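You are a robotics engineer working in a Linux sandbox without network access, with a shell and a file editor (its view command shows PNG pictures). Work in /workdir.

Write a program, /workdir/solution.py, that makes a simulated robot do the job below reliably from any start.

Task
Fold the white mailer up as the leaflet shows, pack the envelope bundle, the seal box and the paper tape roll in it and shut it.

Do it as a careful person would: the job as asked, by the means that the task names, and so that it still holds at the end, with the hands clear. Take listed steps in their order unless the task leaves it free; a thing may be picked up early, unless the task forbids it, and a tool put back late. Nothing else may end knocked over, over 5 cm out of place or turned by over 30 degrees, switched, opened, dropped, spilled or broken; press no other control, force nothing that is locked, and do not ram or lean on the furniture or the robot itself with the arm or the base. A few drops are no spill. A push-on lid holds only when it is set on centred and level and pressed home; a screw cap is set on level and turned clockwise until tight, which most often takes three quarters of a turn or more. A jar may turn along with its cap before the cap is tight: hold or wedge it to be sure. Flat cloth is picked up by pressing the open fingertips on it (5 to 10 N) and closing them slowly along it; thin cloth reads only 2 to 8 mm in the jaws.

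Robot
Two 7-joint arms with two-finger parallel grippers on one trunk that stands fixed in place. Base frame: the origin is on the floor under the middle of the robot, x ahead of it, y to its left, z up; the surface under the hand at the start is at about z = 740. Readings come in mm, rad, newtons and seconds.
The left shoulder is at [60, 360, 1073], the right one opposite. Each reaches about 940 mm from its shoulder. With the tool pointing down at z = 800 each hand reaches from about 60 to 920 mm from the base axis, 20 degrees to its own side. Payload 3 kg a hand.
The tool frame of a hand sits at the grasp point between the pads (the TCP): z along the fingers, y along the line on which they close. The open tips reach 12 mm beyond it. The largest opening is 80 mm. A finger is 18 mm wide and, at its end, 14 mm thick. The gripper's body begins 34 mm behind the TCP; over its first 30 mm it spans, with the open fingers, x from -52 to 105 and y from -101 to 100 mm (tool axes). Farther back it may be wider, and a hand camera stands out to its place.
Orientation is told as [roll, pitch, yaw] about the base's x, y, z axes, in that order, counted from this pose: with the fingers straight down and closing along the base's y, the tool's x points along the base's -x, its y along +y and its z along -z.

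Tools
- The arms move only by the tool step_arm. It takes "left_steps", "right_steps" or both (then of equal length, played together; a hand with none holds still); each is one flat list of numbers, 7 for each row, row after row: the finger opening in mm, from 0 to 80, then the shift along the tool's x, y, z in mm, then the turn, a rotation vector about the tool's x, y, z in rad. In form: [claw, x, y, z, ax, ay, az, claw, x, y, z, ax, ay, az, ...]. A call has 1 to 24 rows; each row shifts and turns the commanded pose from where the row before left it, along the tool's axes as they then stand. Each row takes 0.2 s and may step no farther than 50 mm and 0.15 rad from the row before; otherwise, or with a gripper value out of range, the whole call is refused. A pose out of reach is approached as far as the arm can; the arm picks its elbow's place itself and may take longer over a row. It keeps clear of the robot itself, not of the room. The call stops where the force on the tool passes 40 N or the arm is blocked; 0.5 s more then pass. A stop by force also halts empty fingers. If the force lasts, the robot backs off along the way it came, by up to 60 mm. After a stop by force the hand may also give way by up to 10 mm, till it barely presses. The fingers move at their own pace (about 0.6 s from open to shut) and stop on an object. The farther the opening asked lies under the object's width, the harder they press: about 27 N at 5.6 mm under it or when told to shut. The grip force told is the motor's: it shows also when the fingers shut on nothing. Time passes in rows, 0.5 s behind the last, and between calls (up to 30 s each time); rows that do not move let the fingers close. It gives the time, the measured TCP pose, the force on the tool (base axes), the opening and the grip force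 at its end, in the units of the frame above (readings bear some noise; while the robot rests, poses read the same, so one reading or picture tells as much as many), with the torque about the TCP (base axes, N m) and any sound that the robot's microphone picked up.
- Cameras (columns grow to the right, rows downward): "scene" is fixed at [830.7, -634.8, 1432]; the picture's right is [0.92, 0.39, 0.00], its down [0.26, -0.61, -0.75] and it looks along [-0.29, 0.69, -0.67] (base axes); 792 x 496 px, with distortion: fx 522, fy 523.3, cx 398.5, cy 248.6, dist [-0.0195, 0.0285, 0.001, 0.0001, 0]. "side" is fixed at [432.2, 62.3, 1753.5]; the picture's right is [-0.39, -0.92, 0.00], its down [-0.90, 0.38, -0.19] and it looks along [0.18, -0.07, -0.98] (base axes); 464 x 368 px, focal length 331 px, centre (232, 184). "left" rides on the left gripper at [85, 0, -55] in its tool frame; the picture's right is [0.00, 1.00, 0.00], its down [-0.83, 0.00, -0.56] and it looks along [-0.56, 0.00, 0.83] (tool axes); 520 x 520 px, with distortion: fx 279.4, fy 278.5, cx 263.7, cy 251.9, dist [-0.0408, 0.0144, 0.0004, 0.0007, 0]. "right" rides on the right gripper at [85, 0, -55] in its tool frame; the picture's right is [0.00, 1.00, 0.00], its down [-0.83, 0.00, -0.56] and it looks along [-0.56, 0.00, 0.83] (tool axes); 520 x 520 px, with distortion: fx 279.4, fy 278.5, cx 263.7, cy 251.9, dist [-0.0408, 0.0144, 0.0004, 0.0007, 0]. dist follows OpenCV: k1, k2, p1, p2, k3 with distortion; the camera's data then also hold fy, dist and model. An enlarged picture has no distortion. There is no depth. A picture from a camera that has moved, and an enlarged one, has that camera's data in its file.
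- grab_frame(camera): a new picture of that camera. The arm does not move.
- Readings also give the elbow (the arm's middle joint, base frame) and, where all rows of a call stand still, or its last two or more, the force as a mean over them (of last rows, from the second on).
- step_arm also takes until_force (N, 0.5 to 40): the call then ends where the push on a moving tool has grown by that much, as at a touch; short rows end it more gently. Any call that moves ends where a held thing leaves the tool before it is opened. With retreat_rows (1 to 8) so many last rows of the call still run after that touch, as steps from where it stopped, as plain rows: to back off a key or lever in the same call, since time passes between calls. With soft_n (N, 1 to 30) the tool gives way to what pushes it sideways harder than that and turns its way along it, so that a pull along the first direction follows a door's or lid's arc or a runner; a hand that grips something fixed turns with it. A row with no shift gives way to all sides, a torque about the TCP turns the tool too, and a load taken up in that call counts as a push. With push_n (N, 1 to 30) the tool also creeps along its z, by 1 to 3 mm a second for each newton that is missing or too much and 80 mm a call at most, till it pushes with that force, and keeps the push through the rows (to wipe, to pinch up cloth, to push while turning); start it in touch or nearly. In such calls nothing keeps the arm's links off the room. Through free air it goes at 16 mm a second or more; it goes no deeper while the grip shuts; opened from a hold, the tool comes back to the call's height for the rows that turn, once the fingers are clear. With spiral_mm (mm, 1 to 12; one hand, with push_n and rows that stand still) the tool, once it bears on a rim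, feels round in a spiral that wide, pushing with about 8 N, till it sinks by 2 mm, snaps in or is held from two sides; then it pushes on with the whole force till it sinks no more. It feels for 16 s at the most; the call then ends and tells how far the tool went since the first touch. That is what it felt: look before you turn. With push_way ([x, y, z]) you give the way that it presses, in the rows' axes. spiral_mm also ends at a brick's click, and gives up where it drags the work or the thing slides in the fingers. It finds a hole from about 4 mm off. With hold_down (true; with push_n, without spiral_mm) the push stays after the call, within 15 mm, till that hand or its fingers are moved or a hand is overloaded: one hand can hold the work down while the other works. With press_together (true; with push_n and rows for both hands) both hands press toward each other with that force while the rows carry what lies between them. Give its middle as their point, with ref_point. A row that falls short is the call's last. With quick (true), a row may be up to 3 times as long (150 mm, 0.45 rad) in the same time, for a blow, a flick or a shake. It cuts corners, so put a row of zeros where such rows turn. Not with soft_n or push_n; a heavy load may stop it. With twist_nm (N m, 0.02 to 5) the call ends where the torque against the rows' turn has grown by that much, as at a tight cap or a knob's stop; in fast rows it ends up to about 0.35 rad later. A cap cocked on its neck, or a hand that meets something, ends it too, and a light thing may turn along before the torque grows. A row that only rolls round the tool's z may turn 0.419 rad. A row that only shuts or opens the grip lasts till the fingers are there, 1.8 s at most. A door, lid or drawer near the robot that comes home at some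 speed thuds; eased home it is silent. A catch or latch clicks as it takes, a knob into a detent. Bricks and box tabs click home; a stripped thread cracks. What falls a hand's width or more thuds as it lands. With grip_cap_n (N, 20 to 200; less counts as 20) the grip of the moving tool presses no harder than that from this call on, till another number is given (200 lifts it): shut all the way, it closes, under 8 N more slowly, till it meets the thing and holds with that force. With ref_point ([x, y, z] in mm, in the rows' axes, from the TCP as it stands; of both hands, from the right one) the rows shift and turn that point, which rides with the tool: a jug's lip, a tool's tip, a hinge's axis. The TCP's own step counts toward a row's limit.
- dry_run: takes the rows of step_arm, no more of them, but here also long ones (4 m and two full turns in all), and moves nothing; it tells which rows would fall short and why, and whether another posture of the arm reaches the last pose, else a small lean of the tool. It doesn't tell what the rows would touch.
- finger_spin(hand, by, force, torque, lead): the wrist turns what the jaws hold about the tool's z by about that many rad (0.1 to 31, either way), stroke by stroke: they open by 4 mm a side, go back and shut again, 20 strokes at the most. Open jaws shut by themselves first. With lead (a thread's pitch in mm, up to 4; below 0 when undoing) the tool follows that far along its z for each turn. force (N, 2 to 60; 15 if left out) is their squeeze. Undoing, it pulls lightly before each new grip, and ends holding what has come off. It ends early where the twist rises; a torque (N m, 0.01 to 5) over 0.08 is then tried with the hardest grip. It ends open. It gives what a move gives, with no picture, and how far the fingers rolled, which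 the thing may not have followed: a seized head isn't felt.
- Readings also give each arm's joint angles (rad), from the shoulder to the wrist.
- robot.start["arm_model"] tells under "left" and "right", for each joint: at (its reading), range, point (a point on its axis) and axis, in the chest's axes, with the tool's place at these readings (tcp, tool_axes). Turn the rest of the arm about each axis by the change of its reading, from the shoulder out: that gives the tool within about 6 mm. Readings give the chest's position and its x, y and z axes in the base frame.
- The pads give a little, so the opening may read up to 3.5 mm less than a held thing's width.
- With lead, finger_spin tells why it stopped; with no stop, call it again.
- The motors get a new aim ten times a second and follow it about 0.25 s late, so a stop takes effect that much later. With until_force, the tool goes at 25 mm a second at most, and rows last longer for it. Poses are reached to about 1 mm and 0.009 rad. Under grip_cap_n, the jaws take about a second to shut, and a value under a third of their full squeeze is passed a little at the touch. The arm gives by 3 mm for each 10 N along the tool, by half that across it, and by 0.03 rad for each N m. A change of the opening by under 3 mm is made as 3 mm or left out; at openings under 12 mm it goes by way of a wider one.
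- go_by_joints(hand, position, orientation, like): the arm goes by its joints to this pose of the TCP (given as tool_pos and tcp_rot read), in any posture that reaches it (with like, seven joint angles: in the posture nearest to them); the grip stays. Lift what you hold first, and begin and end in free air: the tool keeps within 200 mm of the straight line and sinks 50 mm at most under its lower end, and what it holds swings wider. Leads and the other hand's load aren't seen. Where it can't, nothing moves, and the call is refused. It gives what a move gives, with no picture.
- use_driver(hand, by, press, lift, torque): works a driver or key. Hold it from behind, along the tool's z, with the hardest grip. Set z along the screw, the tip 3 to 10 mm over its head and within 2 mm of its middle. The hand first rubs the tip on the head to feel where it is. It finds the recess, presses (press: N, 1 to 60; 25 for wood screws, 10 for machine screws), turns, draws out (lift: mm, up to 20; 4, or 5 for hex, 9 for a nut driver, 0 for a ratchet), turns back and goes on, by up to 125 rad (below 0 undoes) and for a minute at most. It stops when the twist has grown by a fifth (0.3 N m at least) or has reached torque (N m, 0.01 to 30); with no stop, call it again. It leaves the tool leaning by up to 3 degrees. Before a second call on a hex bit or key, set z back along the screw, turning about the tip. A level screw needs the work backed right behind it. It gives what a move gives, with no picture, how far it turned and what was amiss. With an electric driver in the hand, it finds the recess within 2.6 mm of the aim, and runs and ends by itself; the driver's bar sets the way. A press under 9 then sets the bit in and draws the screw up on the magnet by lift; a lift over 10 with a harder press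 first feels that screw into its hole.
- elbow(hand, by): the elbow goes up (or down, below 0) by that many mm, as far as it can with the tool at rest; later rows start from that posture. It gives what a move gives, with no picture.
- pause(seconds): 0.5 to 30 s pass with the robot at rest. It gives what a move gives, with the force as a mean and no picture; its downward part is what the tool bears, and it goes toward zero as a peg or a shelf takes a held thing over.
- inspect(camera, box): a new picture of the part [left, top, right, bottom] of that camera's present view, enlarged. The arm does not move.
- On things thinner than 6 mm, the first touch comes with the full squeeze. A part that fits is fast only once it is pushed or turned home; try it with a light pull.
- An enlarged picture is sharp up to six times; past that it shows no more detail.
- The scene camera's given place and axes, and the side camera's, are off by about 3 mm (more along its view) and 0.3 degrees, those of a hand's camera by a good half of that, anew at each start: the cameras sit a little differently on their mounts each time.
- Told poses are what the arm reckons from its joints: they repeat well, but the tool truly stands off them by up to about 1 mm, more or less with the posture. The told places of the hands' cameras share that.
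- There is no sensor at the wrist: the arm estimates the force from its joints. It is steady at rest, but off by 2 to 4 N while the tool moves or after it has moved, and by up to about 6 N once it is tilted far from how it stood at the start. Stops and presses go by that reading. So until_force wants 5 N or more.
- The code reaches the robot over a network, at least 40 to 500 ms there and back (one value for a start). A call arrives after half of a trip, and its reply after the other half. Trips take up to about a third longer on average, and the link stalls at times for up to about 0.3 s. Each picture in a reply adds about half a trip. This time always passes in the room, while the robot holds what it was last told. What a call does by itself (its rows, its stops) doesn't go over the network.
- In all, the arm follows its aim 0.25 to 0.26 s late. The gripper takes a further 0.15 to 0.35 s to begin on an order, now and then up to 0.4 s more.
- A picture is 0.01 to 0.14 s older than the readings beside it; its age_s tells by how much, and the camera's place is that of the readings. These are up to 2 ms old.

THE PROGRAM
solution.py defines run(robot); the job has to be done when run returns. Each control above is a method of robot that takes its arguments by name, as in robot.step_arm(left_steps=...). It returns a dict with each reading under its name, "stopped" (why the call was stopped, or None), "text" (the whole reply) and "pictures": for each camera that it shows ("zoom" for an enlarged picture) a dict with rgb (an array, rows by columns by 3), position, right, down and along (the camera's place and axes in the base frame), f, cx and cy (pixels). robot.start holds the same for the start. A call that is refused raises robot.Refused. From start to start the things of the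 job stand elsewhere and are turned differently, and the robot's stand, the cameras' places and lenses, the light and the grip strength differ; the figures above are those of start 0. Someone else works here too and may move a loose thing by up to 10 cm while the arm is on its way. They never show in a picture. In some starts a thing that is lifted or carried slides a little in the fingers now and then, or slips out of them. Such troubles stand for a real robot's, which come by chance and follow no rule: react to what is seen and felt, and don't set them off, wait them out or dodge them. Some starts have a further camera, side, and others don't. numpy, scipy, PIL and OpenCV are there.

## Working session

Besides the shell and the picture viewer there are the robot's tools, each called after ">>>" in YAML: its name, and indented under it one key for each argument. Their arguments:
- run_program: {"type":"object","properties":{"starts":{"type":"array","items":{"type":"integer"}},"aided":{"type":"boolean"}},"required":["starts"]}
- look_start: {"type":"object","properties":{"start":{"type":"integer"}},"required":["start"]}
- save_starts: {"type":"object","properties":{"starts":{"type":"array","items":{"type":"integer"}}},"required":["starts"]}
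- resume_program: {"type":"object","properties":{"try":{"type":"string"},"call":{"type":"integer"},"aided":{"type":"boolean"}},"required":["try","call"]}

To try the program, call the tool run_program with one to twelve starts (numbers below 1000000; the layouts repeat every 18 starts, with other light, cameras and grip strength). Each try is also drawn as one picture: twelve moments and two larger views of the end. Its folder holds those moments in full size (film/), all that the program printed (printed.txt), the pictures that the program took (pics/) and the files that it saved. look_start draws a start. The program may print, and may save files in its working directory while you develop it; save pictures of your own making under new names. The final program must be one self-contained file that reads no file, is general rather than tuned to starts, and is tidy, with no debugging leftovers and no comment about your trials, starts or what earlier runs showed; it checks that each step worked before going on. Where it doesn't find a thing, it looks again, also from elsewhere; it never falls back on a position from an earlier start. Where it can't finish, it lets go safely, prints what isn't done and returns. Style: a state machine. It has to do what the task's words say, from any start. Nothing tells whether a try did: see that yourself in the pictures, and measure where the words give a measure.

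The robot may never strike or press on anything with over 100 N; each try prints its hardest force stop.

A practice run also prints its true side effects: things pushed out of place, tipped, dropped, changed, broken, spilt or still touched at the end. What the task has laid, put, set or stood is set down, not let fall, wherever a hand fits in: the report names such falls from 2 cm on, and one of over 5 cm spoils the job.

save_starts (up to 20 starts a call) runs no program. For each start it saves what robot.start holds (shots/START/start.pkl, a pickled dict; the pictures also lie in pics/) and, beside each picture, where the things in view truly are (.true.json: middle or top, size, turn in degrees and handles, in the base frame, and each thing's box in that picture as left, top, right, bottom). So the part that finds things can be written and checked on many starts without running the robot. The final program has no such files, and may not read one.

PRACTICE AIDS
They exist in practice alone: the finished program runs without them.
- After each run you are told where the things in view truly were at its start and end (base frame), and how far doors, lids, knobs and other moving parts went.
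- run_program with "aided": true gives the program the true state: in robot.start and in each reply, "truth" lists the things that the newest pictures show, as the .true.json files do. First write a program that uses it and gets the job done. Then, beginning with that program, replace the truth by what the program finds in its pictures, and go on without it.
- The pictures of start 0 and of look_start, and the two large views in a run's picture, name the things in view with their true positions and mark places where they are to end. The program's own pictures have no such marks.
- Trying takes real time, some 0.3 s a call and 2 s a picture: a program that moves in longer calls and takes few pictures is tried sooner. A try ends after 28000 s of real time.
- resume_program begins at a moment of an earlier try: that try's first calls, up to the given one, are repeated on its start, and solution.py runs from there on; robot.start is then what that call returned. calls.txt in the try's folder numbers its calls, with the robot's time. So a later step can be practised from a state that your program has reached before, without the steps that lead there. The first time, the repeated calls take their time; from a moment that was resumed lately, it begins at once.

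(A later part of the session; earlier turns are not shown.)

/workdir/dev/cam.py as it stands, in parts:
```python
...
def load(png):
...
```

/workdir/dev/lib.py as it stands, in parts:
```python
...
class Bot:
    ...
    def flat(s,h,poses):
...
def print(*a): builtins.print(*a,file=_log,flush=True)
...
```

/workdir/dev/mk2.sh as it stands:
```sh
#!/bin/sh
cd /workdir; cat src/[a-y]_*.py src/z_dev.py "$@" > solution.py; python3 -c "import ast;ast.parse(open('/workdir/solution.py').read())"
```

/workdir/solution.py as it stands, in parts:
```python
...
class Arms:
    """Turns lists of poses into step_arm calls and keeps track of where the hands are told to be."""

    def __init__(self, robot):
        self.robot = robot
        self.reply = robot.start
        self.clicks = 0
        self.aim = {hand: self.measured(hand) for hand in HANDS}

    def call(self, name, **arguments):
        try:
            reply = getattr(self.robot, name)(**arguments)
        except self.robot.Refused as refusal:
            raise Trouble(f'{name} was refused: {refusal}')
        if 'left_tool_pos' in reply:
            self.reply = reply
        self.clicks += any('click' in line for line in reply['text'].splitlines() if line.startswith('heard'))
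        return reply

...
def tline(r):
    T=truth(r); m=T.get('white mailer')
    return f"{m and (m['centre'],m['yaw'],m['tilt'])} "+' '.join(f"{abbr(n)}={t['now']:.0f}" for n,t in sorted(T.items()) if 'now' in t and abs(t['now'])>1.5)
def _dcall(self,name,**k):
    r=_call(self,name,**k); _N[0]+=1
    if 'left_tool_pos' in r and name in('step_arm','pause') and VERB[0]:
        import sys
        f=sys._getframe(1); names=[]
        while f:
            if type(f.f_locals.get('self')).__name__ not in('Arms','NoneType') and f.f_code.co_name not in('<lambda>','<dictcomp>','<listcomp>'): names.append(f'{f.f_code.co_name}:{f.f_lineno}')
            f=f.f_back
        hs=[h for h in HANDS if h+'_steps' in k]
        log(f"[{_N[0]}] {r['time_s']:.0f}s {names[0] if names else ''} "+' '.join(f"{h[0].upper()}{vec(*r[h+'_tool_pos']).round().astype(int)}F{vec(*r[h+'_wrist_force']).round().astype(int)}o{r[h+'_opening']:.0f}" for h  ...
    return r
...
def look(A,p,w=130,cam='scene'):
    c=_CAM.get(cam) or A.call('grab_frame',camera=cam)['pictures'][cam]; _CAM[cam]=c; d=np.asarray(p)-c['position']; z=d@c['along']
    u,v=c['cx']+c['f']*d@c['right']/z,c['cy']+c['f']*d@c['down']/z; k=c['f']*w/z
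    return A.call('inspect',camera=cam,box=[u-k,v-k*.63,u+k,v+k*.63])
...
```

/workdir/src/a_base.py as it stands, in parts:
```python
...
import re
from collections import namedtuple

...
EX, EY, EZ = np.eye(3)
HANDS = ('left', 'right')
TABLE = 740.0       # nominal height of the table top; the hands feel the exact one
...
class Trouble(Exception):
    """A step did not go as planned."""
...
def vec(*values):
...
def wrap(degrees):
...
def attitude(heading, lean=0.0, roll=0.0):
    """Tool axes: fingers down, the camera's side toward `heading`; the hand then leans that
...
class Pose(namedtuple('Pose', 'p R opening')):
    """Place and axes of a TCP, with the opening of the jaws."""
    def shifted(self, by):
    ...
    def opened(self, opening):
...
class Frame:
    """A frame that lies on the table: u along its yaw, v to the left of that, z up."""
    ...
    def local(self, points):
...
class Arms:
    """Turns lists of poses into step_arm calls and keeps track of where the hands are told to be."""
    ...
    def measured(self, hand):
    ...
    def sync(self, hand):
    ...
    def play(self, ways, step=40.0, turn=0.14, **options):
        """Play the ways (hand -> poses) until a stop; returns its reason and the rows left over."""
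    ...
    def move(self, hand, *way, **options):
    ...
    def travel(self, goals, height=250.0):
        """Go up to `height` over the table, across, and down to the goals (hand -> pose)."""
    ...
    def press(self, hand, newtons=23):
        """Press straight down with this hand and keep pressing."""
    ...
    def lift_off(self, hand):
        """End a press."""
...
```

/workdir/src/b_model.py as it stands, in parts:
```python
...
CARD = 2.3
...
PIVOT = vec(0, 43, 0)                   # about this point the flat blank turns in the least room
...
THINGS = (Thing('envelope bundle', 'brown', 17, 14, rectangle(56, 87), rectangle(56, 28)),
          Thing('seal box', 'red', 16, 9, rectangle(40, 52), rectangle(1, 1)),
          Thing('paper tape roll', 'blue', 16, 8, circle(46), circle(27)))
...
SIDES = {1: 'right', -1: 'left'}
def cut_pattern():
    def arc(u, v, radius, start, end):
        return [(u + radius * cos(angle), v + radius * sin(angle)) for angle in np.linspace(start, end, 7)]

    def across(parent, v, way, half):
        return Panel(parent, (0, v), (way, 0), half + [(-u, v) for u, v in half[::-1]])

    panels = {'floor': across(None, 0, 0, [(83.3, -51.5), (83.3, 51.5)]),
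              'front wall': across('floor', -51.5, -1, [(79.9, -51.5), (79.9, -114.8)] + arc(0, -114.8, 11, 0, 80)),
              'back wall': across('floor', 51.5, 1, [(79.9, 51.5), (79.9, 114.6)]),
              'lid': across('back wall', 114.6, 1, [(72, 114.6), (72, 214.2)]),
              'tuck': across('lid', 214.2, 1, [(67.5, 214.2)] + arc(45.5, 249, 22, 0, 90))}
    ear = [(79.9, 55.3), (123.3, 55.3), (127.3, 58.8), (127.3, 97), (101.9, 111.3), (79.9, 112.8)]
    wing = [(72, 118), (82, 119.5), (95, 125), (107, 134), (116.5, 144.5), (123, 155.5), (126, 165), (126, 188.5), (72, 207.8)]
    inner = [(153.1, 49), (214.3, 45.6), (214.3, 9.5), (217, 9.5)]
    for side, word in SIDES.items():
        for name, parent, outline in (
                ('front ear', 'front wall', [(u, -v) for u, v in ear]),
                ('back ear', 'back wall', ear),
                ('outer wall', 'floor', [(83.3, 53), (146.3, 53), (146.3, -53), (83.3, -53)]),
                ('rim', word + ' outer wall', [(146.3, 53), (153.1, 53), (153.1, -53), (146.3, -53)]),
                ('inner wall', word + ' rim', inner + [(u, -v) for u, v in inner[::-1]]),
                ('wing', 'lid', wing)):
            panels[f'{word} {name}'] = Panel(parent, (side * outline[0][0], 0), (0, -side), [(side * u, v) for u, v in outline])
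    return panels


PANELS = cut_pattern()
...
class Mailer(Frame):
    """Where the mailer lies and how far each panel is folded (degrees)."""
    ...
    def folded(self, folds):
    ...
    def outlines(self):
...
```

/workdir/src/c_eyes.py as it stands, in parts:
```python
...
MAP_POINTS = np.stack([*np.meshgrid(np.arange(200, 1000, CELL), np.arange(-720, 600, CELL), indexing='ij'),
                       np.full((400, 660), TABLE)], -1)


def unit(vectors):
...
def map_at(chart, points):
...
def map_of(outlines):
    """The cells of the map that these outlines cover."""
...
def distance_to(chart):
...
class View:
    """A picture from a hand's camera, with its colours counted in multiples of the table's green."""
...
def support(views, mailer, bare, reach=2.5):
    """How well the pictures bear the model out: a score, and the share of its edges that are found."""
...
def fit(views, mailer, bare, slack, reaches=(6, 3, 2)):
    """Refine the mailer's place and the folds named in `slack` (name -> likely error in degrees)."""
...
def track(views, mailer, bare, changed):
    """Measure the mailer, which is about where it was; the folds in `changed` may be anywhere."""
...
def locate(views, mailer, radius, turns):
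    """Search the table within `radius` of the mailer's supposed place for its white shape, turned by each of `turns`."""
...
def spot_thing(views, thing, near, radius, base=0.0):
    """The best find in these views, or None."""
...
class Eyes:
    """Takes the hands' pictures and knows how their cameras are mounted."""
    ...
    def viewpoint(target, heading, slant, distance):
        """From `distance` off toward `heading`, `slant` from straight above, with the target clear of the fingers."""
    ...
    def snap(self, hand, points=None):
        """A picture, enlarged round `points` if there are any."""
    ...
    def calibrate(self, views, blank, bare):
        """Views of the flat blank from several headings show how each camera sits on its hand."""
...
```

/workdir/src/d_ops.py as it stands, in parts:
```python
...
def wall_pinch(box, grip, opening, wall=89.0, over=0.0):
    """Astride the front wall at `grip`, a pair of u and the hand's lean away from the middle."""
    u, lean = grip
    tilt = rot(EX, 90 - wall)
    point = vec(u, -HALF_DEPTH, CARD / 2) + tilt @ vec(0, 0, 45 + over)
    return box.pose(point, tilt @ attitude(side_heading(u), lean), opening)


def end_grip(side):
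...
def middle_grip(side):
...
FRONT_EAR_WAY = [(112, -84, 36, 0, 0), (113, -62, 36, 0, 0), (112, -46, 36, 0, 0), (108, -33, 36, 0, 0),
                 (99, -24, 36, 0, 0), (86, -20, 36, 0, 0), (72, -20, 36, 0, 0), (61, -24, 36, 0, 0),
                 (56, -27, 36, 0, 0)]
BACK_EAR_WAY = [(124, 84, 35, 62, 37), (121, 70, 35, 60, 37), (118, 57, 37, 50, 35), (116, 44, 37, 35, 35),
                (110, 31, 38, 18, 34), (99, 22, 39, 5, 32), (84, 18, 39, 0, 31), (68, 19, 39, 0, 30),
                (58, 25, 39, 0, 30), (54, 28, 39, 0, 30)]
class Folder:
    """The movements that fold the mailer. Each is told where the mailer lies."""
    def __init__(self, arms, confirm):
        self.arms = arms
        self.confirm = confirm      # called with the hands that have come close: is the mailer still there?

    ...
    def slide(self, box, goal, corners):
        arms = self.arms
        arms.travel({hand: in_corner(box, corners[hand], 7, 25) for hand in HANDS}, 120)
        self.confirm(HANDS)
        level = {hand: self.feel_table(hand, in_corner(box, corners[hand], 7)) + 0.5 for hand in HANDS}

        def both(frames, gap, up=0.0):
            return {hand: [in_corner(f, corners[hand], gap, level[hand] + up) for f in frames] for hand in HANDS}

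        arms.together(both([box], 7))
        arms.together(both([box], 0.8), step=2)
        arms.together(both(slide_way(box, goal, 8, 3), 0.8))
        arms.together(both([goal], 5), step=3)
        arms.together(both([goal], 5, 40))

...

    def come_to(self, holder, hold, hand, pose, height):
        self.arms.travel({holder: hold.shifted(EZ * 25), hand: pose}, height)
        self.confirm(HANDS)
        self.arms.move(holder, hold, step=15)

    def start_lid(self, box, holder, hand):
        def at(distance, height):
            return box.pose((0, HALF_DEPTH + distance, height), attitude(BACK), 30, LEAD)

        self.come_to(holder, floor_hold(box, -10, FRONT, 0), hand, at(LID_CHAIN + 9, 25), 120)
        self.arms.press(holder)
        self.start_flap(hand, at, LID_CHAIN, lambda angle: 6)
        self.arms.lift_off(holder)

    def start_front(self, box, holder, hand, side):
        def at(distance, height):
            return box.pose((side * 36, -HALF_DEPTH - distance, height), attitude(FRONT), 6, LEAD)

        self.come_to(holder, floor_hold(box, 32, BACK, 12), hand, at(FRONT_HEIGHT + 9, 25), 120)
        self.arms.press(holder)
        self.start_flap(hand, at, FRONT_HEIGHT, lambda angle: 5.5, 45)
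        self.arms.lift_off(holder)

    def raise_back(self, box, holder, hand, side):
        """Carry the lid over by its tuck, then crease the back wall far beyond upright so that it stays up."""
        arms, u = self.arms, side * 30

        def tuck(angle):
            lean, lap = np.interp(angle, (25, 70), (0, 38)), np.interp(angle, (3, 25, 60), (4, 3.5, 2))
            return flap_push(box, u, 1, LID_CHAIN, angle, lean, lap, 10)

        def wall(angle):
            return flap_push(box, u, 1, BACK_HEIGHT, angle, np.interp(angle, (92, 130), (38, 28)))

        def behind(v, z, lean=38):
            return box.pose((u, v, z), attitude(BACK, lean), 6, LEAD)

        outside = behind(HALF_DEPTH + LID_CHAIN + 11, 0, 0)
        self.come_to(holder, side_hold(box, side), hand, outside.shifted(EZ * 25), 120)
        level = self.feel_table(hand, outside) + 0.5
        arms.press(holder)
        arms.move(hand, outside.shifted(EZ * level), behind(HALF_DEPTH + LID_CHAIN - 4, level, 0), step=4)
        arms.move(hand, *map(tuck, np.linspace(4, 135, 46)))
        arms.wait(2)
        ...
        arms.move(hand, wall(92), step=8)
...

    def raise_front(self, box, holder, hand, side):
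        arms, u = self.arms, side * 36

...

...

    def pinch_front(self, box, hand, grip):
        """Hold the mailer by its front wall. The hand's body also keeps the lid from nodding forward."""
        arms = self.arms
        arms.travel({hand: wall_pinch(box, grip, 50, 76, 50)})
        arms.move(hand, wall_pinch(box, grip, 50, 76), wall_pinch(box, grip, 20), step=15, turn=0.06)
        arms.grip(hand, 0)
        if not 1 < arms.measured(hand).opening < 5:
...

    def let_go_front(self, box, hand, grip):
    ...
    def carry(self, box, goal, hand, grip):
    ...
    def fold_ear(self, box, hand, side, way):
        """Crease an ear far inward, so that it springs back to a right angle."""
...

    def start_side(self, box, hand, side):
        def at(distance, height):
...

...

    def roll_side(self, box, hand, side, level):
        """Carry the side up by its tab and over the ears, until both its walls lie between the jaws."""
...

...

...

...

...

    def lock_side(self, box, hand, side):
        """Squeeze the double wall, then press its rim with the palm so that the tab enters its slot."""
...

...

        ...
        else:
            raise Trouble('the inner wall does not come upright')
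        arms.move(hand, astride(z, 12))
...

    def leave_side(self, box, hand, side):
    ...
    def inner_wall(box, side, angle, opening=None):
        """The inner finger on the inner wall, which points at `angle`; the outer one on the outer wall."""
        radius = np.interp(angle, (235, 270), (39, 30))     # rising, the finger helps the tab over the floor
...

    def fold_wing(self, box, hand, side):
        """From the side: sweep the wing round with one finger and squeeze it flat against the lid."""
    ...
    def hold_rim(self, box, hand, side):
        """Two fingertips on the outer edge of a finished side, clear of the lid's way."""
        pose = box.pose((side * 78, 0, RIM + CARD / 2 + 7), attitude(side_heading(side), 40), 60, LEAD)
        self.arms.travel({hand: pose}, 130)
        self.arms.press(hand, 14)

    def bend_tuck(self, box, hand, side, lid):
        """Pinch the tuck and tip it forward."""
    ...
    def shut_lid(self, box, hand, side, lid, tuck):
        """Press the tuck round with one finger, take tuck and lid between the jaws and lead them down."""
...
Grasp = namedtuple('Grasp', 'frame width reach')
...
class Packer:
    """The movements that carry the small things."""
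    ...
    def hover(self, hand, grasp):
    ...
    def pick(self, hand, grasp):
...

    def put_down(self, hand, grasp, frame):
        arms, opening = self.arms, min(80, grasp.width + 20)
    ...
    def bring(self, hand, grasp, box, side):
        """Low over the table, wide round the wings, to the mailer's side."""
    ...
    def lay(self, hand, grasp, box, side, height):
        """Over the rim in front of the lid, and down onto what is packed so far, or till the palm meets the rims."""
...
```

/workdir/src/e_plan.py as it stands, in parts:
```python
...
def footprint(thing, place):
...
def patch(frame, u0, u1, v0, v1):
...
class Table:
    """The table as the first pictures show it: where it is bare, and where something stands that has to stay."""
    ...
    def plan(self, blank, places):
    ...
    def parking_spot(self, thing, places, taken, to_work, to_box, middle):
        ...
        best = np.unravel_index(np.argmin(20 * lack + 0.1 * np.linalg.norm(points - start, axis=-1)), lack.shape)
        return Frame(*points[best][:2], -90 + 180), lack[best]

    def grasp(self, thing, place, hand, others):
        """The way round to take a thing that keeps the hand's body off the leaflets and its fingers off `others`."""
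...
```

View /workdir/start0/pics/000_scene.png

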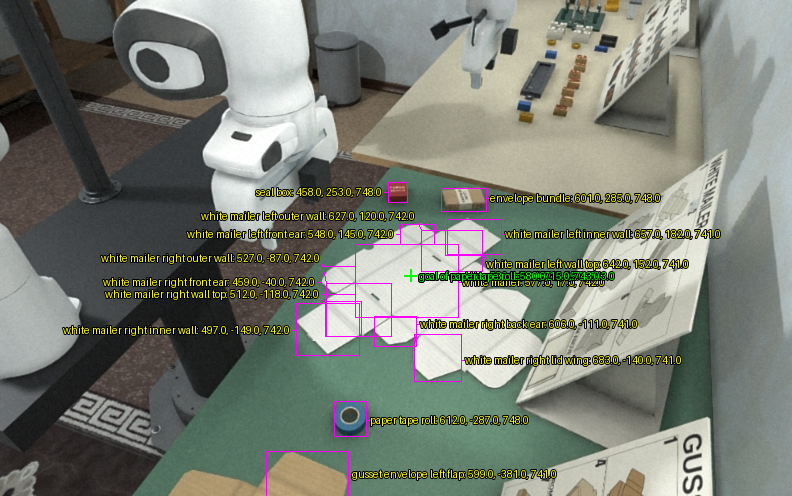

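```bash
cd /workdir && cat > src/f_job.py <<'EOF'


# ---------------------------------------------------------------- the job

MIDDLE = vec(600, -50, TABLE)       # of the part of the table that the hands reach
OTHER = {'left': 'right', 'right': 'left'}
OUTWARD = {'left': 1, 'right': -1}
STEPS = {'survey': 'finding the blank and the three things', 'park': 'making room', 'align': 'laying the blank straight',
         'start_lid': 'lifting the lid', 'start_front': 'lifting the front wall', 'raise_back': 'raising the back wall',
         'raise_front': 'raising the front wall', 'turn': 'turning the mailer', 'ears': 'folding the ears in',
         'start_side': 'lifting the sides', 'roll_side': 'locking the sides', 'pack': 'packing the three things',
         'wings': 'folding the wings', 'tuck': 'folding the tuck', 'shut': 'shutting the lid'}


class GiveUp(Exception):
    """A step has failed too often."""


class Job:
    """The state machine. Each state is a method: it checks on the last measurement whether its step is done,
    and names the next state if so; else it acts, and comes up again after a new look."""

    def __init__(self, robot):
        self.arms = Arms(robot)
        self.eyes = Eyes(self.arms)
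        self.folder = Folder(self.arms, self.confirm)
        self.packer = Packer(self.arms)
        self.mailer = self.table = self.plan = None
        self.places, self.packed = {}, []
        self.side = 1               # the side being worked: its hand works, the other one holds
        self.locked = set()
        self.level = 0.0            # of the table beside the side being worked
        self.held = None            # the hand that pinches the front wall, and its grip
        self.pressing = None        # the hand that presses on a rim
        self.carried = None         # the hand that carries a thing, and its grasp
        self.changed = None         # after an action: the folds that it may have changed
        self.tries = Counter()

    def run(self):
        state = 'survey'
        try:
            while state != 'done':
                try:
                    if self.changed is not None:
                        self.look()
                    state = getattr(self, state)()
                except Trouble as trouble:
                    print(f'While {STEPS[state]}: {trouble}.')
                    self.attempt('getting over a trouble', 14)
                    self.back_off()
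            print('The mailer is folded, packed and shut.')
        except GiveUp as reason:
            self.back_off()
            print(f'Given up on {reason}. Not done:', ', '.join(list(STEPS.values())[list(STEPS).index(state):]) + '.')

    def attempt(self, what, limit=4):
        self.tries[what] += 1
        if self.tries[what] > limit:
            raise GiveUp(what)

    def expect(self, folds):
        """Note what the coming action should do to the mailer; the next look measures it."""
        before, self.mailer, self.changed = self.mailer, self.mailer.folded(folds), list(folds)
        return before

    @property
    def worker(self):
        return SIDES[self.side]

    @property
    def holder(self):
        return SIDES[-self.side]

    def panel(self, name):
        return f'{SIDES[self.side]} {name}'

    def fold(self, name):
        return self.mailer.folds[self.panel(name)]

    # Looking.

    def look(self):
        """Measure the mailer with the hands that are free; if it is not where it was, search for it."""
        busy = self.pressing or self.held and self.held[0]
        hands, bare = [hand for hand in HANDS if hand != busy], self.table.bare
        points = np.vstack(self.mailer.outlines())
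        middle = (points.min(0) + points.max(0)) / 2
        for turn in (0, 25, -20):
            heading, slant, distance = (60 - turn, 30, 330) if busy else (70 - turn, 36, 420)
            self.arms.travel({hand: Eyes.viewpoint(middle, 180 - OUTWARD[hand] * heading, slant, distance) for hand in hands})
            views = [self.eyes.snap(hand, points) for hand in hands]
            mailer = track(views, self.mailer, bare, self.changed)
            if support(views, mailer, bare)[1] < SURE:
                views = [self.eyes.snap(hand) for hand in hands]
                mailer = track(views, locate(views, self.mailer, 160, range(-60, 61, 4)), bare, self.changed)
            if support(views, mailer, bare)[1] >= SURE:
                self.mailer, self.changed = mailer, None
                return
        raise Trouble('the mailer is not to be seen')

    def confirm(self, box, hands):
        """From close by: is the mailer still where the hands are about to take it?"""
        views = [self.eyes.snap(hand) for hand in hands]
        if support(views, box, self.table.bare, 4)[1] < STILL_THERE:
            self.mailer, self.changed = box, []
            raise Trouble('the mailer has been moved')

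    def overviews(self):
        """Pictures of the whole table, each time from a slightly different place."""
        self.attempt('searching the table', 16)
        x, y = ((440, 225), (500, 300), (400, 170))[(self.tries['searching the table'] - 1) % 3]
        self.arms.travel({hand: Pose(vec(x, OUTWARD[hand] * y - 35, TABLE + 380), attitude(180), 80) for hand in HANDS}, 300)
        return [self.eyes.snap(hand) for hand in HANDS]

    def search(self, thing):
        """Find a thing that is not where it was."""
        near = self.places[thing].origin
        hand = self.hand_for(near)
        self.arms.travel({hand: Eyes.viewpoint(near, 180 - OUTWARD[hand] * 30, 18, 340)})
        place = spot_thing([self.eyes.snap(hand)], thing, near, 200)
        for _ in range(3):
            place = place or spot_thing(self.overviews(), thing, MIDDLE, 480)
        if place is None:
            raise Trouble(f'the {thing.name} is not to be seen')
        return place

    # Holding and letting go.

    def hold(self, grip):
        """Have the holder pinch the front wall; returns whether it did so already."""
        if self.held == (self.holder, grip):
            return True
        if not self.held:
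            self.stand_aside([self.worker])
            self.folder.pinch_front(self.expect({}), self.holder, grip)
            self.held = self.holder, grip
        else:
            self.let_go()
        return False

    def let_go(self):
        if self.held:
            held, self.held = self.held, None
            self.folder.let_go_front(self.expect({}), *held)
        if self.pressing:
            hand, self.pressing = self.pressing, None
            self.arms.lift_off(hand)

    def stand_aside(self, hands):
        y = self.mailer.origin[1]
        self.arms.travel({hand: Pose(vec(450, y + OUTWARD[hand] * 330, TABLE + 290), attitude(180 - OUTWARD[hand] * 30), 80)
                          for hand in hands})

    def back_off(self):
        """After a trouble: set down what is carried, open the hands and lift them clear."""
        arms, carried = self.arms, self.carried
        self.held = self.pressing = self.carried = None
        if self.table and self.changed is None:
            self.changed = []
        for hand in HANDS:
            arms.sync(hand)
            try:
                if carried and carried[0] == hand:
                    self.packer.lower(hand)
                pose = arms.aim[hand].opened(min(80, arms.measured(hand).opening + 25))
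                if pose.p[2] < TABLE + 240:
                    arms.move(hand, pose, pose, pose.shifted(EZ * 10 - pose.R[:, 2] * 50), step=10)
            except Trouble as trouble:
                print(f'While backing off: {trouble}.')

    def hand_for(self, point):
        middle = self.mailer.origin[1] if self.locked else self.plan.upright.origin[1]
        return 'left' if point[1] > middle else 'right'

    def take(self, thing):
        """Pick a thing up, aiming at it anew from close above."""
        others = [footprint(other, place) for other, place in self.places.items() if other not in (thing, *self.packed)]
        for _ in range(4):
            hand = self.hand_for(self.places[thing].origin)
            aimed = self.table.grasp(thing, self.places[thing], hand, others, self.mailer)
            self.stand_aside([OTHER[hand]])
            self.packer.hover(hand, aimed)
            seen = spot_thing([self.eyes.snap(hand)], thing, aimed.frame.origin, 30)
            self.places[thing] = seen or self.search(thing)
            grasp = self.table.grasp(thing, self.places[thing], hand, others, self.mailer)
            if seen and np.linalg.norm(seen.origin - aimed.frame.origin) < 12 and abs(wrap(grasp.frame.yaw - aimed.frame.yaw)) < 35:
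                self.carried = hand, grasp
                self.packer.pick(hand, grasp)
                return hand, grasp
        raise Trouble(f'the {thing.name} does not stay in place')

    # The states.

    def survey(self):
        self.attempt(STEPS['survey'], 10)
        anywhere = np.ones(MAP_POINTS.shape[:2], bool)
        views = self.overviews()
        blank = fit(views, locate(views, Mailer(*MIDDLE[:2], 0), 260, range(0, 360, 5)), anywhere, {}, (10, 5, 3))
        x, y, _ = blank.place(PIVOT)
        self.arms.travel({hand: Pose(vec(x, y + OUTWARD[hand] * 140, TABLE + 310), attitude(180 - OUTWARD[hand] * 90, -15), 80)
                          for hand in HANDS}, 300)
        views += [self.eyes.snap(hand) for hand in HANDS]
        blank = self.eyes.calibrate(views, blank, anywhere)
        if min(support(pair, blank, anywhere)[1] for pair in (views[:2], views[2:])) < SURE:
            raise Trouble('the blank is not to be seen')
        places = {thing: spot_thing(views[2:], thing, MIDDLE, 480) or spot_thing(views[:2], thing, MIDDLE, 480) for thing in THINGS}
        for thing, place in places.items():
            if place is None:
                raise Trouble(f'the {thing.name} is not to be seen')
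        self.mailer, self.places, self.table = blank, places, Table(views, blank, places)
        self.plan = self.table.plan(blank, places)
        self.side = 1 if self.plan.flat.yaw else -1
        return 'park' if self.plan.parking else 'align'

    def park(self):
        self.attempt(STEPS['park'], 7)
        thing, spot = next(iter(self.plan.parking.items()))
        hand, grasp = self.take(thing)
        self.packer.put_down(hand, grasp, Frame(*spot.origin[:2], 90 - OUTWARD[hand] * 30 + 180))
        self.carried = None
        return 'survey'

    def align(self):
        x, y, _ = np.abs(self.mailer.origin - self.plan.flat.origin)
        if x < 10 and y < 20 and abs(wrap(self.mailer.yaw - self.plan.flat.yaw)) < 4:
            return 'start_lid'
        self.attempt(STEPS['align'], 5)
        blank = self.expect({})
        self.mailer = blank.at(self.plan.flat)
        self.folder.slide(blank, self.plan.flat, self.plan.corners)
        return 'align'

    def start_lid(self):
        if self.mailer.height('tuck') > 5:
            return 'start_front'
        self.attempt(STEPS['start_lid'])
        self.folder.start_lid(self.expect({'back wall': 0, 'lid': 4}), self.holder, self.worker)
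        return 'start_lid'

    def start_front(self):
        if self.mailer.height('front wall') > 9:
            return 'raise_back'
        self.attempt(STEPS['start_front'])
        self.folder.start_front(self.expect({'front wall': 17}), self.worker, self.holder, self.side)
        return 'start_front'

    def raise_back(self):
        if self.mailer.folds['back wall'] > 82:
            return 'raise_front'
        self.attempt(STEPS['raise_back'])
        box = self.expect({'back wall': 91, 'lid': 9, 'right back ear': -19, 'left back ear': -19})
        self.folder.raise_back(box, self.holder, self.worker, self.side)
        return 'raise_back'

    def raise_front(self):
        if self.mailer.folds['front wall'] > 75:
            return 'turn'
        self.attempt(STEPS['raise_front'])
        box = self.expect({'front wall': 86, 'right front ear': -8, 'left front ear': -8})
        self.folder.raise_front(box, self.worker, self.holder, self.side)
        return 'raise_front'

    def turn(self):
        goal, grip = self.plan.upright, end_grip(-self.side)
        if np.linalg.norm(self.mailer.origin - goal.origin) < 20 and abs(wrap(self.mailer.yaw - goal.yaw)) < 8:
            return 'ears'
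        self.attempt(STEPS['turn'])
        self.hold(grip)
        box = self.expect({})
        self.mailer = box.at(goal)
        self.folder.carry(box, goal, self.holder, grip)
        return 'turn'

    def ears(self):
        for name, way, rest in (('front ear', FRONT_EAR_WAY, 92), ('back ear', BACK_EAR_WAY, 85)):
            if self.fold(name) < 72:
                if self.hold(end_grip(-self.side)):
                    self.attempt('folding the ' + self.panel(name))
                    self.folder.fold_ear(self.expect({self.panel(name): rest}), self.worker, self.side, way)
                return 'ears'
        return 'start_side'

    def start_side(self):
        if self.mailer.height(self.panel('inner wall')) > 3.5:
            return 'roll_side'
        if self.hold(end_grip(-self.side)):
            self.attempt('lifting the ' + self.panel('side'))
            self.level = self.folder.start_side(self.expect({self.panel('rim'): 5}), self.worker, self.side)
        return 'start_side'

    def roll_side(self):
        if self.fold('outer wall') > 84 and self.fold('rim') + self.fold('inner wall') > 170:
            self.locked.add(self.side)
            self.side = -self.side
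            return 'ears' if len(self.locked) < 2 else 'pack'
        if self.hold(end_grip(-self.side)):
            self.attempt('locking the ' + self.panel('side'))
            box = self.expect({self.panel(name): 90 for name in ('outer wall', 'rim', 'inner wall')})
            self.mailer = self.mailer.folded({'back wall': 89, 'front wall': 89, self.panel('back ear'): 90, self.panel('front ear'): 90})
            self.folder.roll_side(box, self.worker, self.side, self.level)
            self.folder.lock_side(box, self.worker, self.side)
            self.folder.leave_side(box, self.worker, self.side)
        return 'roll_side'

    def pack(self):
        if len(self.packed) == len(THINGS):
            return 'wings'
        if self.held:
            self.let_go()
            return 'pack'
        thing, height = THINGS[len(self.packed)], CARD + sum(thing.height for thing in self.packed)
        self.attempt('packing the ' + thing.name, 5)
        hand, grasp = self.take(thing)
        box, side = self.expect({}), -OUTWARD[hand]
        self.packer.bring(hand, grasp, box, side)
        self.packer.lay(hand, grasp, box, side, height)
        self.carried = None
        self.arms.travel({hand: Eyes.viewpoint(box.origin, 180 - OUTWARD[hand] * 20, 8, 340)})
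        view = self.eyes.snap(hand, patch(box, -90, 90, -60, 60))
        if spot_thing([view], thing, box.origin, 45, height):
            self.packed.append(thing)
        return 'pack'

    def wings(self):
        if self.fold('wing') > 80:
            self.side = -self.side
            return 'wings' if self.fold('wing') <= 80 else 'tuck'
        if self.hold(middle_grip(-self.side)):
            self.attempt('folding the ' + self.panel('wing'))
            self.folder.fold_wing(self.expect({self.panel('wing'): 97}), self.worker, self.side)
        return 'wings'

    def press_rim(self):
        """Have the holder press on its rim; returns whether it did so already."""
        if self.pressing:
            return True
        if self.held:
            self.let_go()
        else:
            self.stand_aside([self.worker])
            self.folder.hold_rim(self.expect({}), self.holder, -self.side)
            self.pressing = self.holder
        return False

    def tuck(self):
        if self.mailer.folds['tuck'] > 45:
            return 'shut'
        if self.press_rim():
            self.attempt(STEPS['tuck'])
            box = self.expect({'lid': -11, 'tuck': 60})
            self.folder.bend_tuck(box, self.worker, self.side, box.folds['lid'])
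        return 'tuck'

    def shut(self):
        if self.mailer.folds['lid'] > 85:
            self.stand_aside(HANDS)
            return 'done'
        if self.press_rim():
            self.attempt(STEPS['shut'])
            box = self.expect({'lid': 90, 'tuck': 90})
            self.folder.shut_lid(box, self.worker, self.side, box.folds['lid'], box.folds['tuck'])
            self.let_go_rim()
        return 'shut'

    def let_go_rim(self):
        self.let_go()


def run(robot):
    Job(robot).run()
EOF
python3 - <<'EOF'
import re
p='/workdir/src/a_base.py'; s=open(p).read()
s=s.replace("from collections import namedtuple","from collections import Counter, namedtuple"); open(p,'w').write(s)
p='/workdir/src/c_eyes.py'; s=open(p).read()
s=s.replace("""                       np.full((400, 660), TABLE)], -1)
""","""                       np.full((400, 660), TABLE)], -1)
SURE, STILL_THERE = 0.45, 0.3                               # shares of the mailer's edges that have to be found
""",1); open(p,'w').write(s)
p='/workdir/src/d_ops.py'; s=open(p).read()
s=s.replace("self.confirm = confirm      # called with the hands that have come close: is the mailer still there?","self.confirm = confirm      # checks with the hands that have come close that the mailer is still there")
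s=s.replace("""120)
        self.confirm(HANDS)
        level""","""120)
        self.confirm(box, HANDS)
        level""")
s=s.replace("def come_to(self, holder, hold, hand, pose, height):","def come_to(self, box, holder, hold, hand, pose, height):").replace("        self.confirm(HANDS)\n","        self.confirm(box, HANDS)\n").replace("self.come_to(holder","self.come_to(box, holder")
s=s.replace("""        arms.travel({hand: wall_pinch(box, grip, 50, 76, 50)})
""","""        arms.travel({hand: wall_pinch(box, grip, 50, 76, 50)})
        self.confirm(box, [hand])
""")
s=s.replace("""        self.arms.travel({hand: pose}, 130)
        self.arms.press(hand, 14)""","""        self.arms.travel({hand: pose.shifted(EZ * 25)}, 130)
        self.confirm(box, [hand])
        self.arms.move(hand, pose, step=15)
        self.arms.press(hand, 14)""")
s=s.replace("""    def put_down(self""","""    def lower(self, hand):
        \"\"\"Straight down till the thing or the hand rests on something.\"\"\"
        pose = self.arms.aim[hand]
        self.arms.play({hand: [pose.shifted(EZ * (TABLE + 20 - pose.p[2]))]}, step=5, until_force=9)

    def put_down(self""")
open(p,'w').write(s)
p='/workdir/src/e_plan.py'; s=open(p).read()
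s=s.replace("return Frame(*points[best][:2], -90 + 180), lack[best]","return Frame(*points[best][:2], 0), lack[best]")
a=s.index("    def grasp(self")
s=s[:a]+'''    def grasp(self, thing, place, hand, others, mailer):
        """The way round to take a thing that keeps the hand's body off what stands tall and its fingers off `others`."""
        to_others, options = distance_to(map_of(others + mailer.outlines())), []
        to_tall = np.minimum(self.to_back, distance_to(map_of(o for o in mailer.outlines() if o[:, 2].max() > TABLE + 30)) + 5)
        for turn in range(0, 360, 30 if thing.colour == 'blue' else 90):
            frame = Frame(*place.origin[:2], place.yaw + turn)
            width = np.ptp(frame.local(footprint(thing, place))[:, 0])
            body = frame.place([(u, v - thing.reach, 0) for u, v in ((-101, 0), (-60, 0), (60, 0), (101, 0), (0, -108), (0, 35))])
            tips = frame.place([(way * (width / 2 + out), 0, 0) for way in (-1, 1) for out in (13, 27)])
            heading = wrap(frame.yaw - 90 - (150 if hand == 'left' else 210))
            cost = abs(heading) + 200 * (abs(heading) > 85) + 5 * np.sum(np.maximum(0, 30 - map_at(to_tall, body)))
            cost += 20 * np.sum(np.maximum(0, 13 - map_at(to_others, tips))) + 1e4 * (width > 62)
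            options.append((cost, Grasp(frame, width, thing.reach)))
        return min(options, key=lambda option: option[0])[1]
'''
open(p,'w').write(s)
EOF
cat runs/044_start0/log.txt | tail -3 | cut -c1-300; ls runs/044_start0 runs/044_start0/pics; python3 -c "
import pickle
d=pickle.load(open('/workdir/runs/045_start1/survey.pkl','rb'))
for t in d[0][4]:
    if 'mailer' in t['name'] or 'roll' in t['name']: print({k:v for k,v in t.items() if k!='box'})
" | cut -c1-250; cat runs/044_start0/pics/*zoom.json | head -c 900
```

```text
[30] 634s  L[502 282 940]F[0 0 0]o80 R[ 504 -280  940]F[-2  0  1]o80 | ([555.0, -7.0, 741.0], -92.0, 0) liw=92 llw=98 low=90 lwt=88 riw=92 rlw=97 row=90 rwt=88  
[31] 635s  L[503 280 940]F[1 0 0]o80 R[ 504 -279  940]F[-2  0  1]o80 | ([555.0, -7.0, 741.0], -92.0, 0) liw=92 llw=98 low=90 lwt=88 riw=92 rlw=97 row=90 rwt=88  
[33] 641s   | ([555.0, -7.0, 741.0], -92.0, 0) liw=92 llw=98 low=90 lwt=88 riw=92 rlw=97 row=90 rwt=88  
runs/044_start0:
calls.txt
film
film.png
log.txt
pics
printed.txt
solution.py

runs/044_start0/pics:
340_side.json
340_side.png
355_scene.json
355_scene.png
356_zoom.json
356_zoom.png
373_zoom.json
373_zoom.png
{'name': 'white mailer', 'centre': [687.0, -92.0, 741.0], 'size': [166.0, 103.0, 3.0], 'yaw': 114.0, 'tilt': 0, 'foot_top_z': [740.0, 743.0]}
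{'name': 'white mailer inside', 'top': [684.0, -94.0, 743.0], 'size': [122.0, 76.0], 'yaw': 114.0}
{'name': 'paper tape roll', 'centre': [697.0, -407.0, 748.0], 'size': [46.0, 46.0, 16.0], 'yaw': 1.0, 'tilt': 0, 'foot_top_z': [740.0, 756.0]}
{'name': 'white mailer tuck flap', 'centre': [466.0, -191.0, 741.0], 'handles': [[448.0, -199.0, 741.0]], 'moves': 'turns', 'axis': [-0.41, 0.91, 0.0], 'pivot': [492.0, -179.0, 741.0], 'now': -0.0, 'shut_open': [90.0, 0.0]}
{'name': 'white mailer left lid wing', 'centre': [576.0, -246.0, 741.0], 'handles': [[576.0, -271.0, 741.0]], 'moves': 'turns', 'axis': [-0.91, -0.41, 0.0], 'pivot': [568.0, -224.0, 741.0], 'now': 0.0, 'shut_open': [90.0, 0.0]}
{'name': 'white mailer lid', 'centre': [537.0, -159.0, 741.0], 'moves': 'turns', 'axis': [-0.41, 0.91, 0.0], 'pivot': [583.0, -139.0, 741.0], 'now': -0.0, 'shut_open': [90.0, 0.0]}
{'name': 'white mailer right lid wing', 'centre': [498.0, -72.0, 741.0], 'handles': [[480.0, -55.0, 741.0]], 'moves': 'turns', 'axis': [0.91, 0.41, 0.0], 'pivot': [509.0, -93.0, 741.0], 'now': 0.0, 'shut_open': [90.0, 0.0]}
{'name': 'white mailer right inner wall', 'centre': [612.0, 76.0, 741.0], 'handles': [[603.0, 97.0, 741.0]], 'moves': 'turns', 'axis': [0.91, 0.41, 0.0], 'pivot': [625.0, 48.0, 741.0], 'now': -0.0, 'shut_open': [90.0, 0.0]}
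{'name': 'white mailer back wall', 'centre': [611.0, -126.0, 741.0], 'moves': 'turns', 'axis': [-0.41, 0.91, 0.0], 'pivot': [640.0, -113.0, 741.0], 'now': -0.0, 'shut_open': [90.0, 0.0]}
{'name': 'white mailer left back ear', 'centre': [654.0, -219.0, 741.0], 'handles': [[665.0, -233.0, 741.0]], 'moves': 'turns', 'axis': [-0.91, -0.41, 0.0], 'pivot': [643.0, -199.0, 741.0], 'now': 0.0, 'shut_open': [90.0, 0.0]}
{'name': 'white mailer right wall top', 'centre': [626.0, 45.0, 741.0], 'moves': 'turns', 'axis': [0.91, 0.41, 0.0], 'pivot': [628.0, 41.0, 741.0], 'now': -0.0, 'shut_open': [90.0, 0.0]}
{"position": [830.7, -634.8, 1432.0], "right": [0.9195, 0.393, 0.0], "down": [0.2621, -0.6132, -0.7452], "along": [-0.2929, 0.6852, -0.6669], "f": 1797.1, "cx": 388.6, "cy": 286.5, "age_s": 0.105}{"position": [830.7, -634.8, 1432.0], "right": [0.9195, 0.393, 0.0], "down": [0.2621, -0.6132, -0.7452], "along": [-0.2929, 0.6852, -0.6669], "f": 1849.6, "cx": 388.5, "cy": 227.5, "age_s": 0.109}
```

```bash
cd /workdir && df -h . | tail -1 && python3 - <<'EOF'
p='/workdir/src/f_job.py'; s=open(p).read()
s=s.replace("            self.let_go_rim()\n","            self.let_go()\n").replace("""
    def let_go_rim(self):
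        self.let_go()
""","")
open(p,'w').write(s)
EOF
cat > src/z_dev.py <<'EOF'


# ======== DEV
import builtins, pickle, sys, zlib, base64, time
np.set_printoptions(precision=1,suppress=True,linewidth=200)
_log=open('log.txt','w'); _rec=open('rec.pkl','wb')
def log(*a): builtins.print(*a,file=_log,flush=True)
def print(*a): builtins.print(*a); log('PRINT',*a)
def rec(kind,**k): pickle.dump((kind,_N[0],k),_rec); _rec.flush()
_call=Arms.call; _N=[0]; _CAM={}; VERB=[True]; OVERRIDE=[False]; _TR={}; _FRESH={}; _POS={}; STOP_AT=[None]
def tname(n): return n.replace('white mailer ','').replace('tuck flap','tuck').replace('wall top','rim').replace('lid wing','wing')
def truth(r):
    return {tname(t['name']):t for t in r.get('truth',[]) or []}
def abbr(n): return ('G' if 'gusset' in n else '')+''.join(w[0] for w in n.split())
def tline(r):
    T=truth(r); m=T.get('white mailer')
    return f"{m and (m['centre'][:2],m['yaw'],m['tilt'])} "+' '.join(f"{abbr(n)}={t['now']:.0f}" for n,t in sorted(T.items()) if 'now' in t and abs(t['now'])>1.5)
def _dcall(self,name,**k):
    _N[0]+=1
    try: r=_call(self,name,**k)
    except Trouble as e:
        log('REFUSED',e); raise
    T=truth(r); _TR.update(T); _FRESH.update(T)
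    for n in ['white mailer']+[t.name for t in THINGS]:
        if n in T:
            c=vec(*T[n]['centre'],T[n]['yaw'],T[n]['tilt'])
            if n in _POS and n!='white mailer' and np.abs(c-_POS[n]).max()>2.5: log(f'   ~ {n} {c}')
            if n not in _POS or np.abs(c-_POS[n]).max()>2.5: _POS[n]=c
    if 'left_tool_pos' in r and name in('step_arm','pause') and VERB[0]:
        f=sys._getframe(1); names=[]
        while f:
            if type(f.f_locals.get('self')).__name__ not in('Arms','NoneType') and f.f_code.co_name not in('<lambda>','<dictcomp>','<listcomp>'): names.append(f'{f.f_code.co_name}:{f.f_lineno}')
            f=f.f_back
        hs=[h for h in HANDS if h+'_steps' in k]
        log(f"[{_N[0]}] {r['time_s']:.0f}s {names[0] if names else ''} "+' '.join(f"{h[0].upper()}{vec(*r[h+'_tool_pos']).round().astype(int)}F{vec(*r[h+'_wrist_force']).round().astype(int)}o{r[h+'_opening']:.0f}" for h in hs),'|',tline(r),('STOP '+r['stopped'][:110]) if r['stopped'] and 'as much as was asked' not in r['stopped'] else '',[l for l in r['text'].split('\n') if 'click' in l or 'thud' in l or 'sound' in l] or '')
    return r
Arms.call=_dcall
def mt(m): return (*map(float,m.origin[:2]),float(m.yaw),{k:float(v) for k,v in m.folds.items()})
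def vt(v): return ({k:x for k,x in v.picture.items() if k!='rgb'},(v.picture['rgb'].shape,int(v.picture['rgb'].sum())),v.hand,{k:tuple(p) for k,p in v.hands.items()},v.green,v.err)
_vinit=View.__init__; _mount=View.mount
def _dv(self,picture,hand,hands,green): self.green=green; _vinit(self,picture,hand,hands,green)
def _dm(self,e): self.err=np.array(e); _mount(self,e)
View.__init__=_dv; View.mount=_dm
def tmailer(m):
    t=_FRESH.get('white mailer')
    if not t: return None
    return Mailer(*t['centre'][:2],t['yaw'],m.folds|{n:_FRESH[n]['now'] for n in PANELS if n in _FRESH and 'now' in _FRESH[n]})
def cmp(m):
    t=tmailer(m)
    if not t: return f'({m.origin[0]:.0f},{m.origin[1]:.0f},{m.yaw:.0f}) '+' '.join(f'{abbr(n)}={a:.0f}' for n,a in m.folds.items() if abs(a)>1.5)
    d=m.origin-t.origin
    return f'd=({d[0]:.1f},{d[1]:.1f},{wrap(m.yaw-t.yaw):.1f}) '+' '.join(f"{abbr(n)}={a:.0f}/{t.folds[n]:.0f}"+('!!' if abs(a-t.folds[n])>8 else '') for n,a in m.folds.items() if abs(a-t.folds[n])>2.5)
_track=track
def track(views,mailer,bare,changed):
    t0=time.process_time(); m=_track(views,mailer,bare,changed); t=tmailer(m)
    log(f'  TRACK {[abbr(n) for n in changed]} share={support(views,m,bare)[1]:.2f} {time.process_time()-t0:.1f}s',cmp(m))
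    rec('track',views=[vt(v) for v in views],prior=mt(mailer),changed=list(changed),truth=t and mt(t),got=mt(m),seen=list(_FRESH))
    return t if OVERRIDE[0] and t else m
_confirm=Job.confirm
def _dconfirm(self,box,hands):
    _FRESH.clear(); views=[]; snap=self.eyes.snap
    self.eyes.snap=lambda *a: views.append(snap(*a)) or views[-1]
    try: _confirm(self,box,hands)
    except Trouble:
        t=tmailer(box)
        if not(OVERRIDE[0] and t and np.linalg.norm(t.origin-box.origin)<5): raise
        log('  (confirm overridden)')
    finally:
        del self.eyes.snap; t=tmailer(box)
        log(f'  CONFIRM share={support(views,box,self.table.bare,4)[1]:.2f}',cmp(box)); rec('confirm',views=[vt(v) for v in views],prior=mt(box),truth=t and mt(t))
Job.confirm=_dconfirm
_look=Job.look
def _dlook(self,*a):
    _FRESH.clear(); return _look(self,*a)
Job.look=_dlook
_spot=spot_thing
def spot_thing(views,thing,near,radius,base=0.0):
    p=_spot(views,thing,near,radius,base); t=_TR.get(thing.name)
    log(f'  SPOT {thing.colour} r={radius} base={base:.0f}',p and (p.origin[:2].round(1),round(float(p.yaw))),t and (t['centre'],t['yaw'],t['tilt']))
    rec('spot',views=[vt(v) for v in views],thing=thing.name,near=near,radius=radius,base=base,truth=t)
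    return p
def _wrap_state(name):
    f=getattr(Job,name)
    def g(self):
        if name==STOP_AT[0]: raise SystemExit
        d={k:v for k,v in self.__dict__.items() if k not in('arms','eyes','folder','packer','table','mailer','plan','places','packed','carried')}
        fr=lambda f:(*map(float,f.origin[:2]),float(f.yaw))
        if self.table:
            d['_']=dict(mailer=mt(self.mailer),plan=(fr(self.plan.flat),fr(self.plan.upright),self.plan.corners,{t.name:fr(p) for t,p in self.plan.parking.items()}),places={t.name:fr(p) for t,p in self.places.items()},packed=len(self.packed),table=zlib.compress(pickle.dumps({k:(np.uint8(np.minimum(v,255)) if k.startswith('to_') else v) for k,v in self.table.__dict__.items()})),errors=self.eyes.errors,green=self.eyes.green,aim={h:tuple(p) for h,p in self.arms.aim.items()})
        rec('state',name=name,job=d); log(f'STATE {name} @{_N[0]} side={self.side} held={self.held} t={self.arms.reply["time_s"]:.0f}')
        r=f(self)
        if name=='survey': log('  SURVEY',cmp(self.mailer),'flat',fr(self.plan.flat),'up',fr(self.plan.upright),self.plan.corners,{t.colour:fr(p) for t,p in self.plan.parking.items()})
        return r
    setattr(Job,name,g)
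for _n in STEPS: _wrap_state(_n)
def restore(job,blob,n):
    d=pickle.loads(base64.b64decode(blob)); e=d.pop('_'); job.__dict__.update(d); by={t.name:t for t in THINGS}; _N[0]=n
    job.mailer=Mailer(*e['mailer']); p=e['plan']; job.plan=Plan(Frame(*p[0]),Frame(*p[1]),p[2],{by[k]:Frame(*v) for k,v in p[3].items()})
    job.places={by[k]:Frame(*v) for k,v in e['places'].items()}; job.packed=list(THINGS[:e['packed']])
    job.table=Table.__new__(Table); job.table.__dict__.update({k:(np.float32(v) if k.startswith('to_') else v) for k,v in pickle.loads(zlib.decompress(e['table'])).items()})
    job.eyes.errors,job.eyes.green=e['errors'],e['green']; job.arms.aim={h:Pose(*p) for h,p in e['aim'].items()}
def look(A,p,w=130,cam='scene'):
    c=_CAM.get(cam) or A.call('grab_frame',camera=cam)['pictures'][cam]; _CAM[cam]=c; d=np.asarray(p)-c['position']; z=d@c['along']
    u,v=c['cx']+c['f']*d@c['right']/z,c['cy']+c['f']*d@c['down']/z; k=c['f']*w/z
    return A.call('inspect',camera=cam,box=[u-k,v-k*.63,u+k,v+k*.63])
EOF
sed -i "s/    def run(self):\n        state = 'survey'//" src/f_job.py && python3 - <<'EOF'
p='/workdir/src/f_job.py'; s=open(p).read()
s=s.replace("    def run(self):\n        state = 'survey'\n","    def run(self, state='survey'):\n"); open(p,'w').write(s)
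EOF
echo "OVERRIDE[0]=True" > dev/ov.py; dev/mk2.sh dev/ov.py; cat > dev/res.py <<'EOF'
# usage: res.py RUNDIR CALL [extra python] -> builds solution.py that restores the job at that call
import sys,pickle,base64,os
d,n=sys.argv[1],int(sys.argv[2]); f=open(f'/workdir/runs/{d}/rec.pkl','rb')
while True:
    kind,N,k=pickle.load(f)
    if kind=='state' and N==n: break
open('/workdir/dev/_res.py','w').write(f"{' '.join(sys.argv[3:])}\ndef run(robot):\n    job=Job(robot); restore(job,{base64.b64encode(pickle.dumps(k['job']))!r},{n}); job.run({k['name']!r})\n")
os.system('/workdir/dev/mk2.sh dev/_res.py'); print(k['name'])
EOF
```

```text
/dev/vda        252G  1.9G   80G   3% /
```

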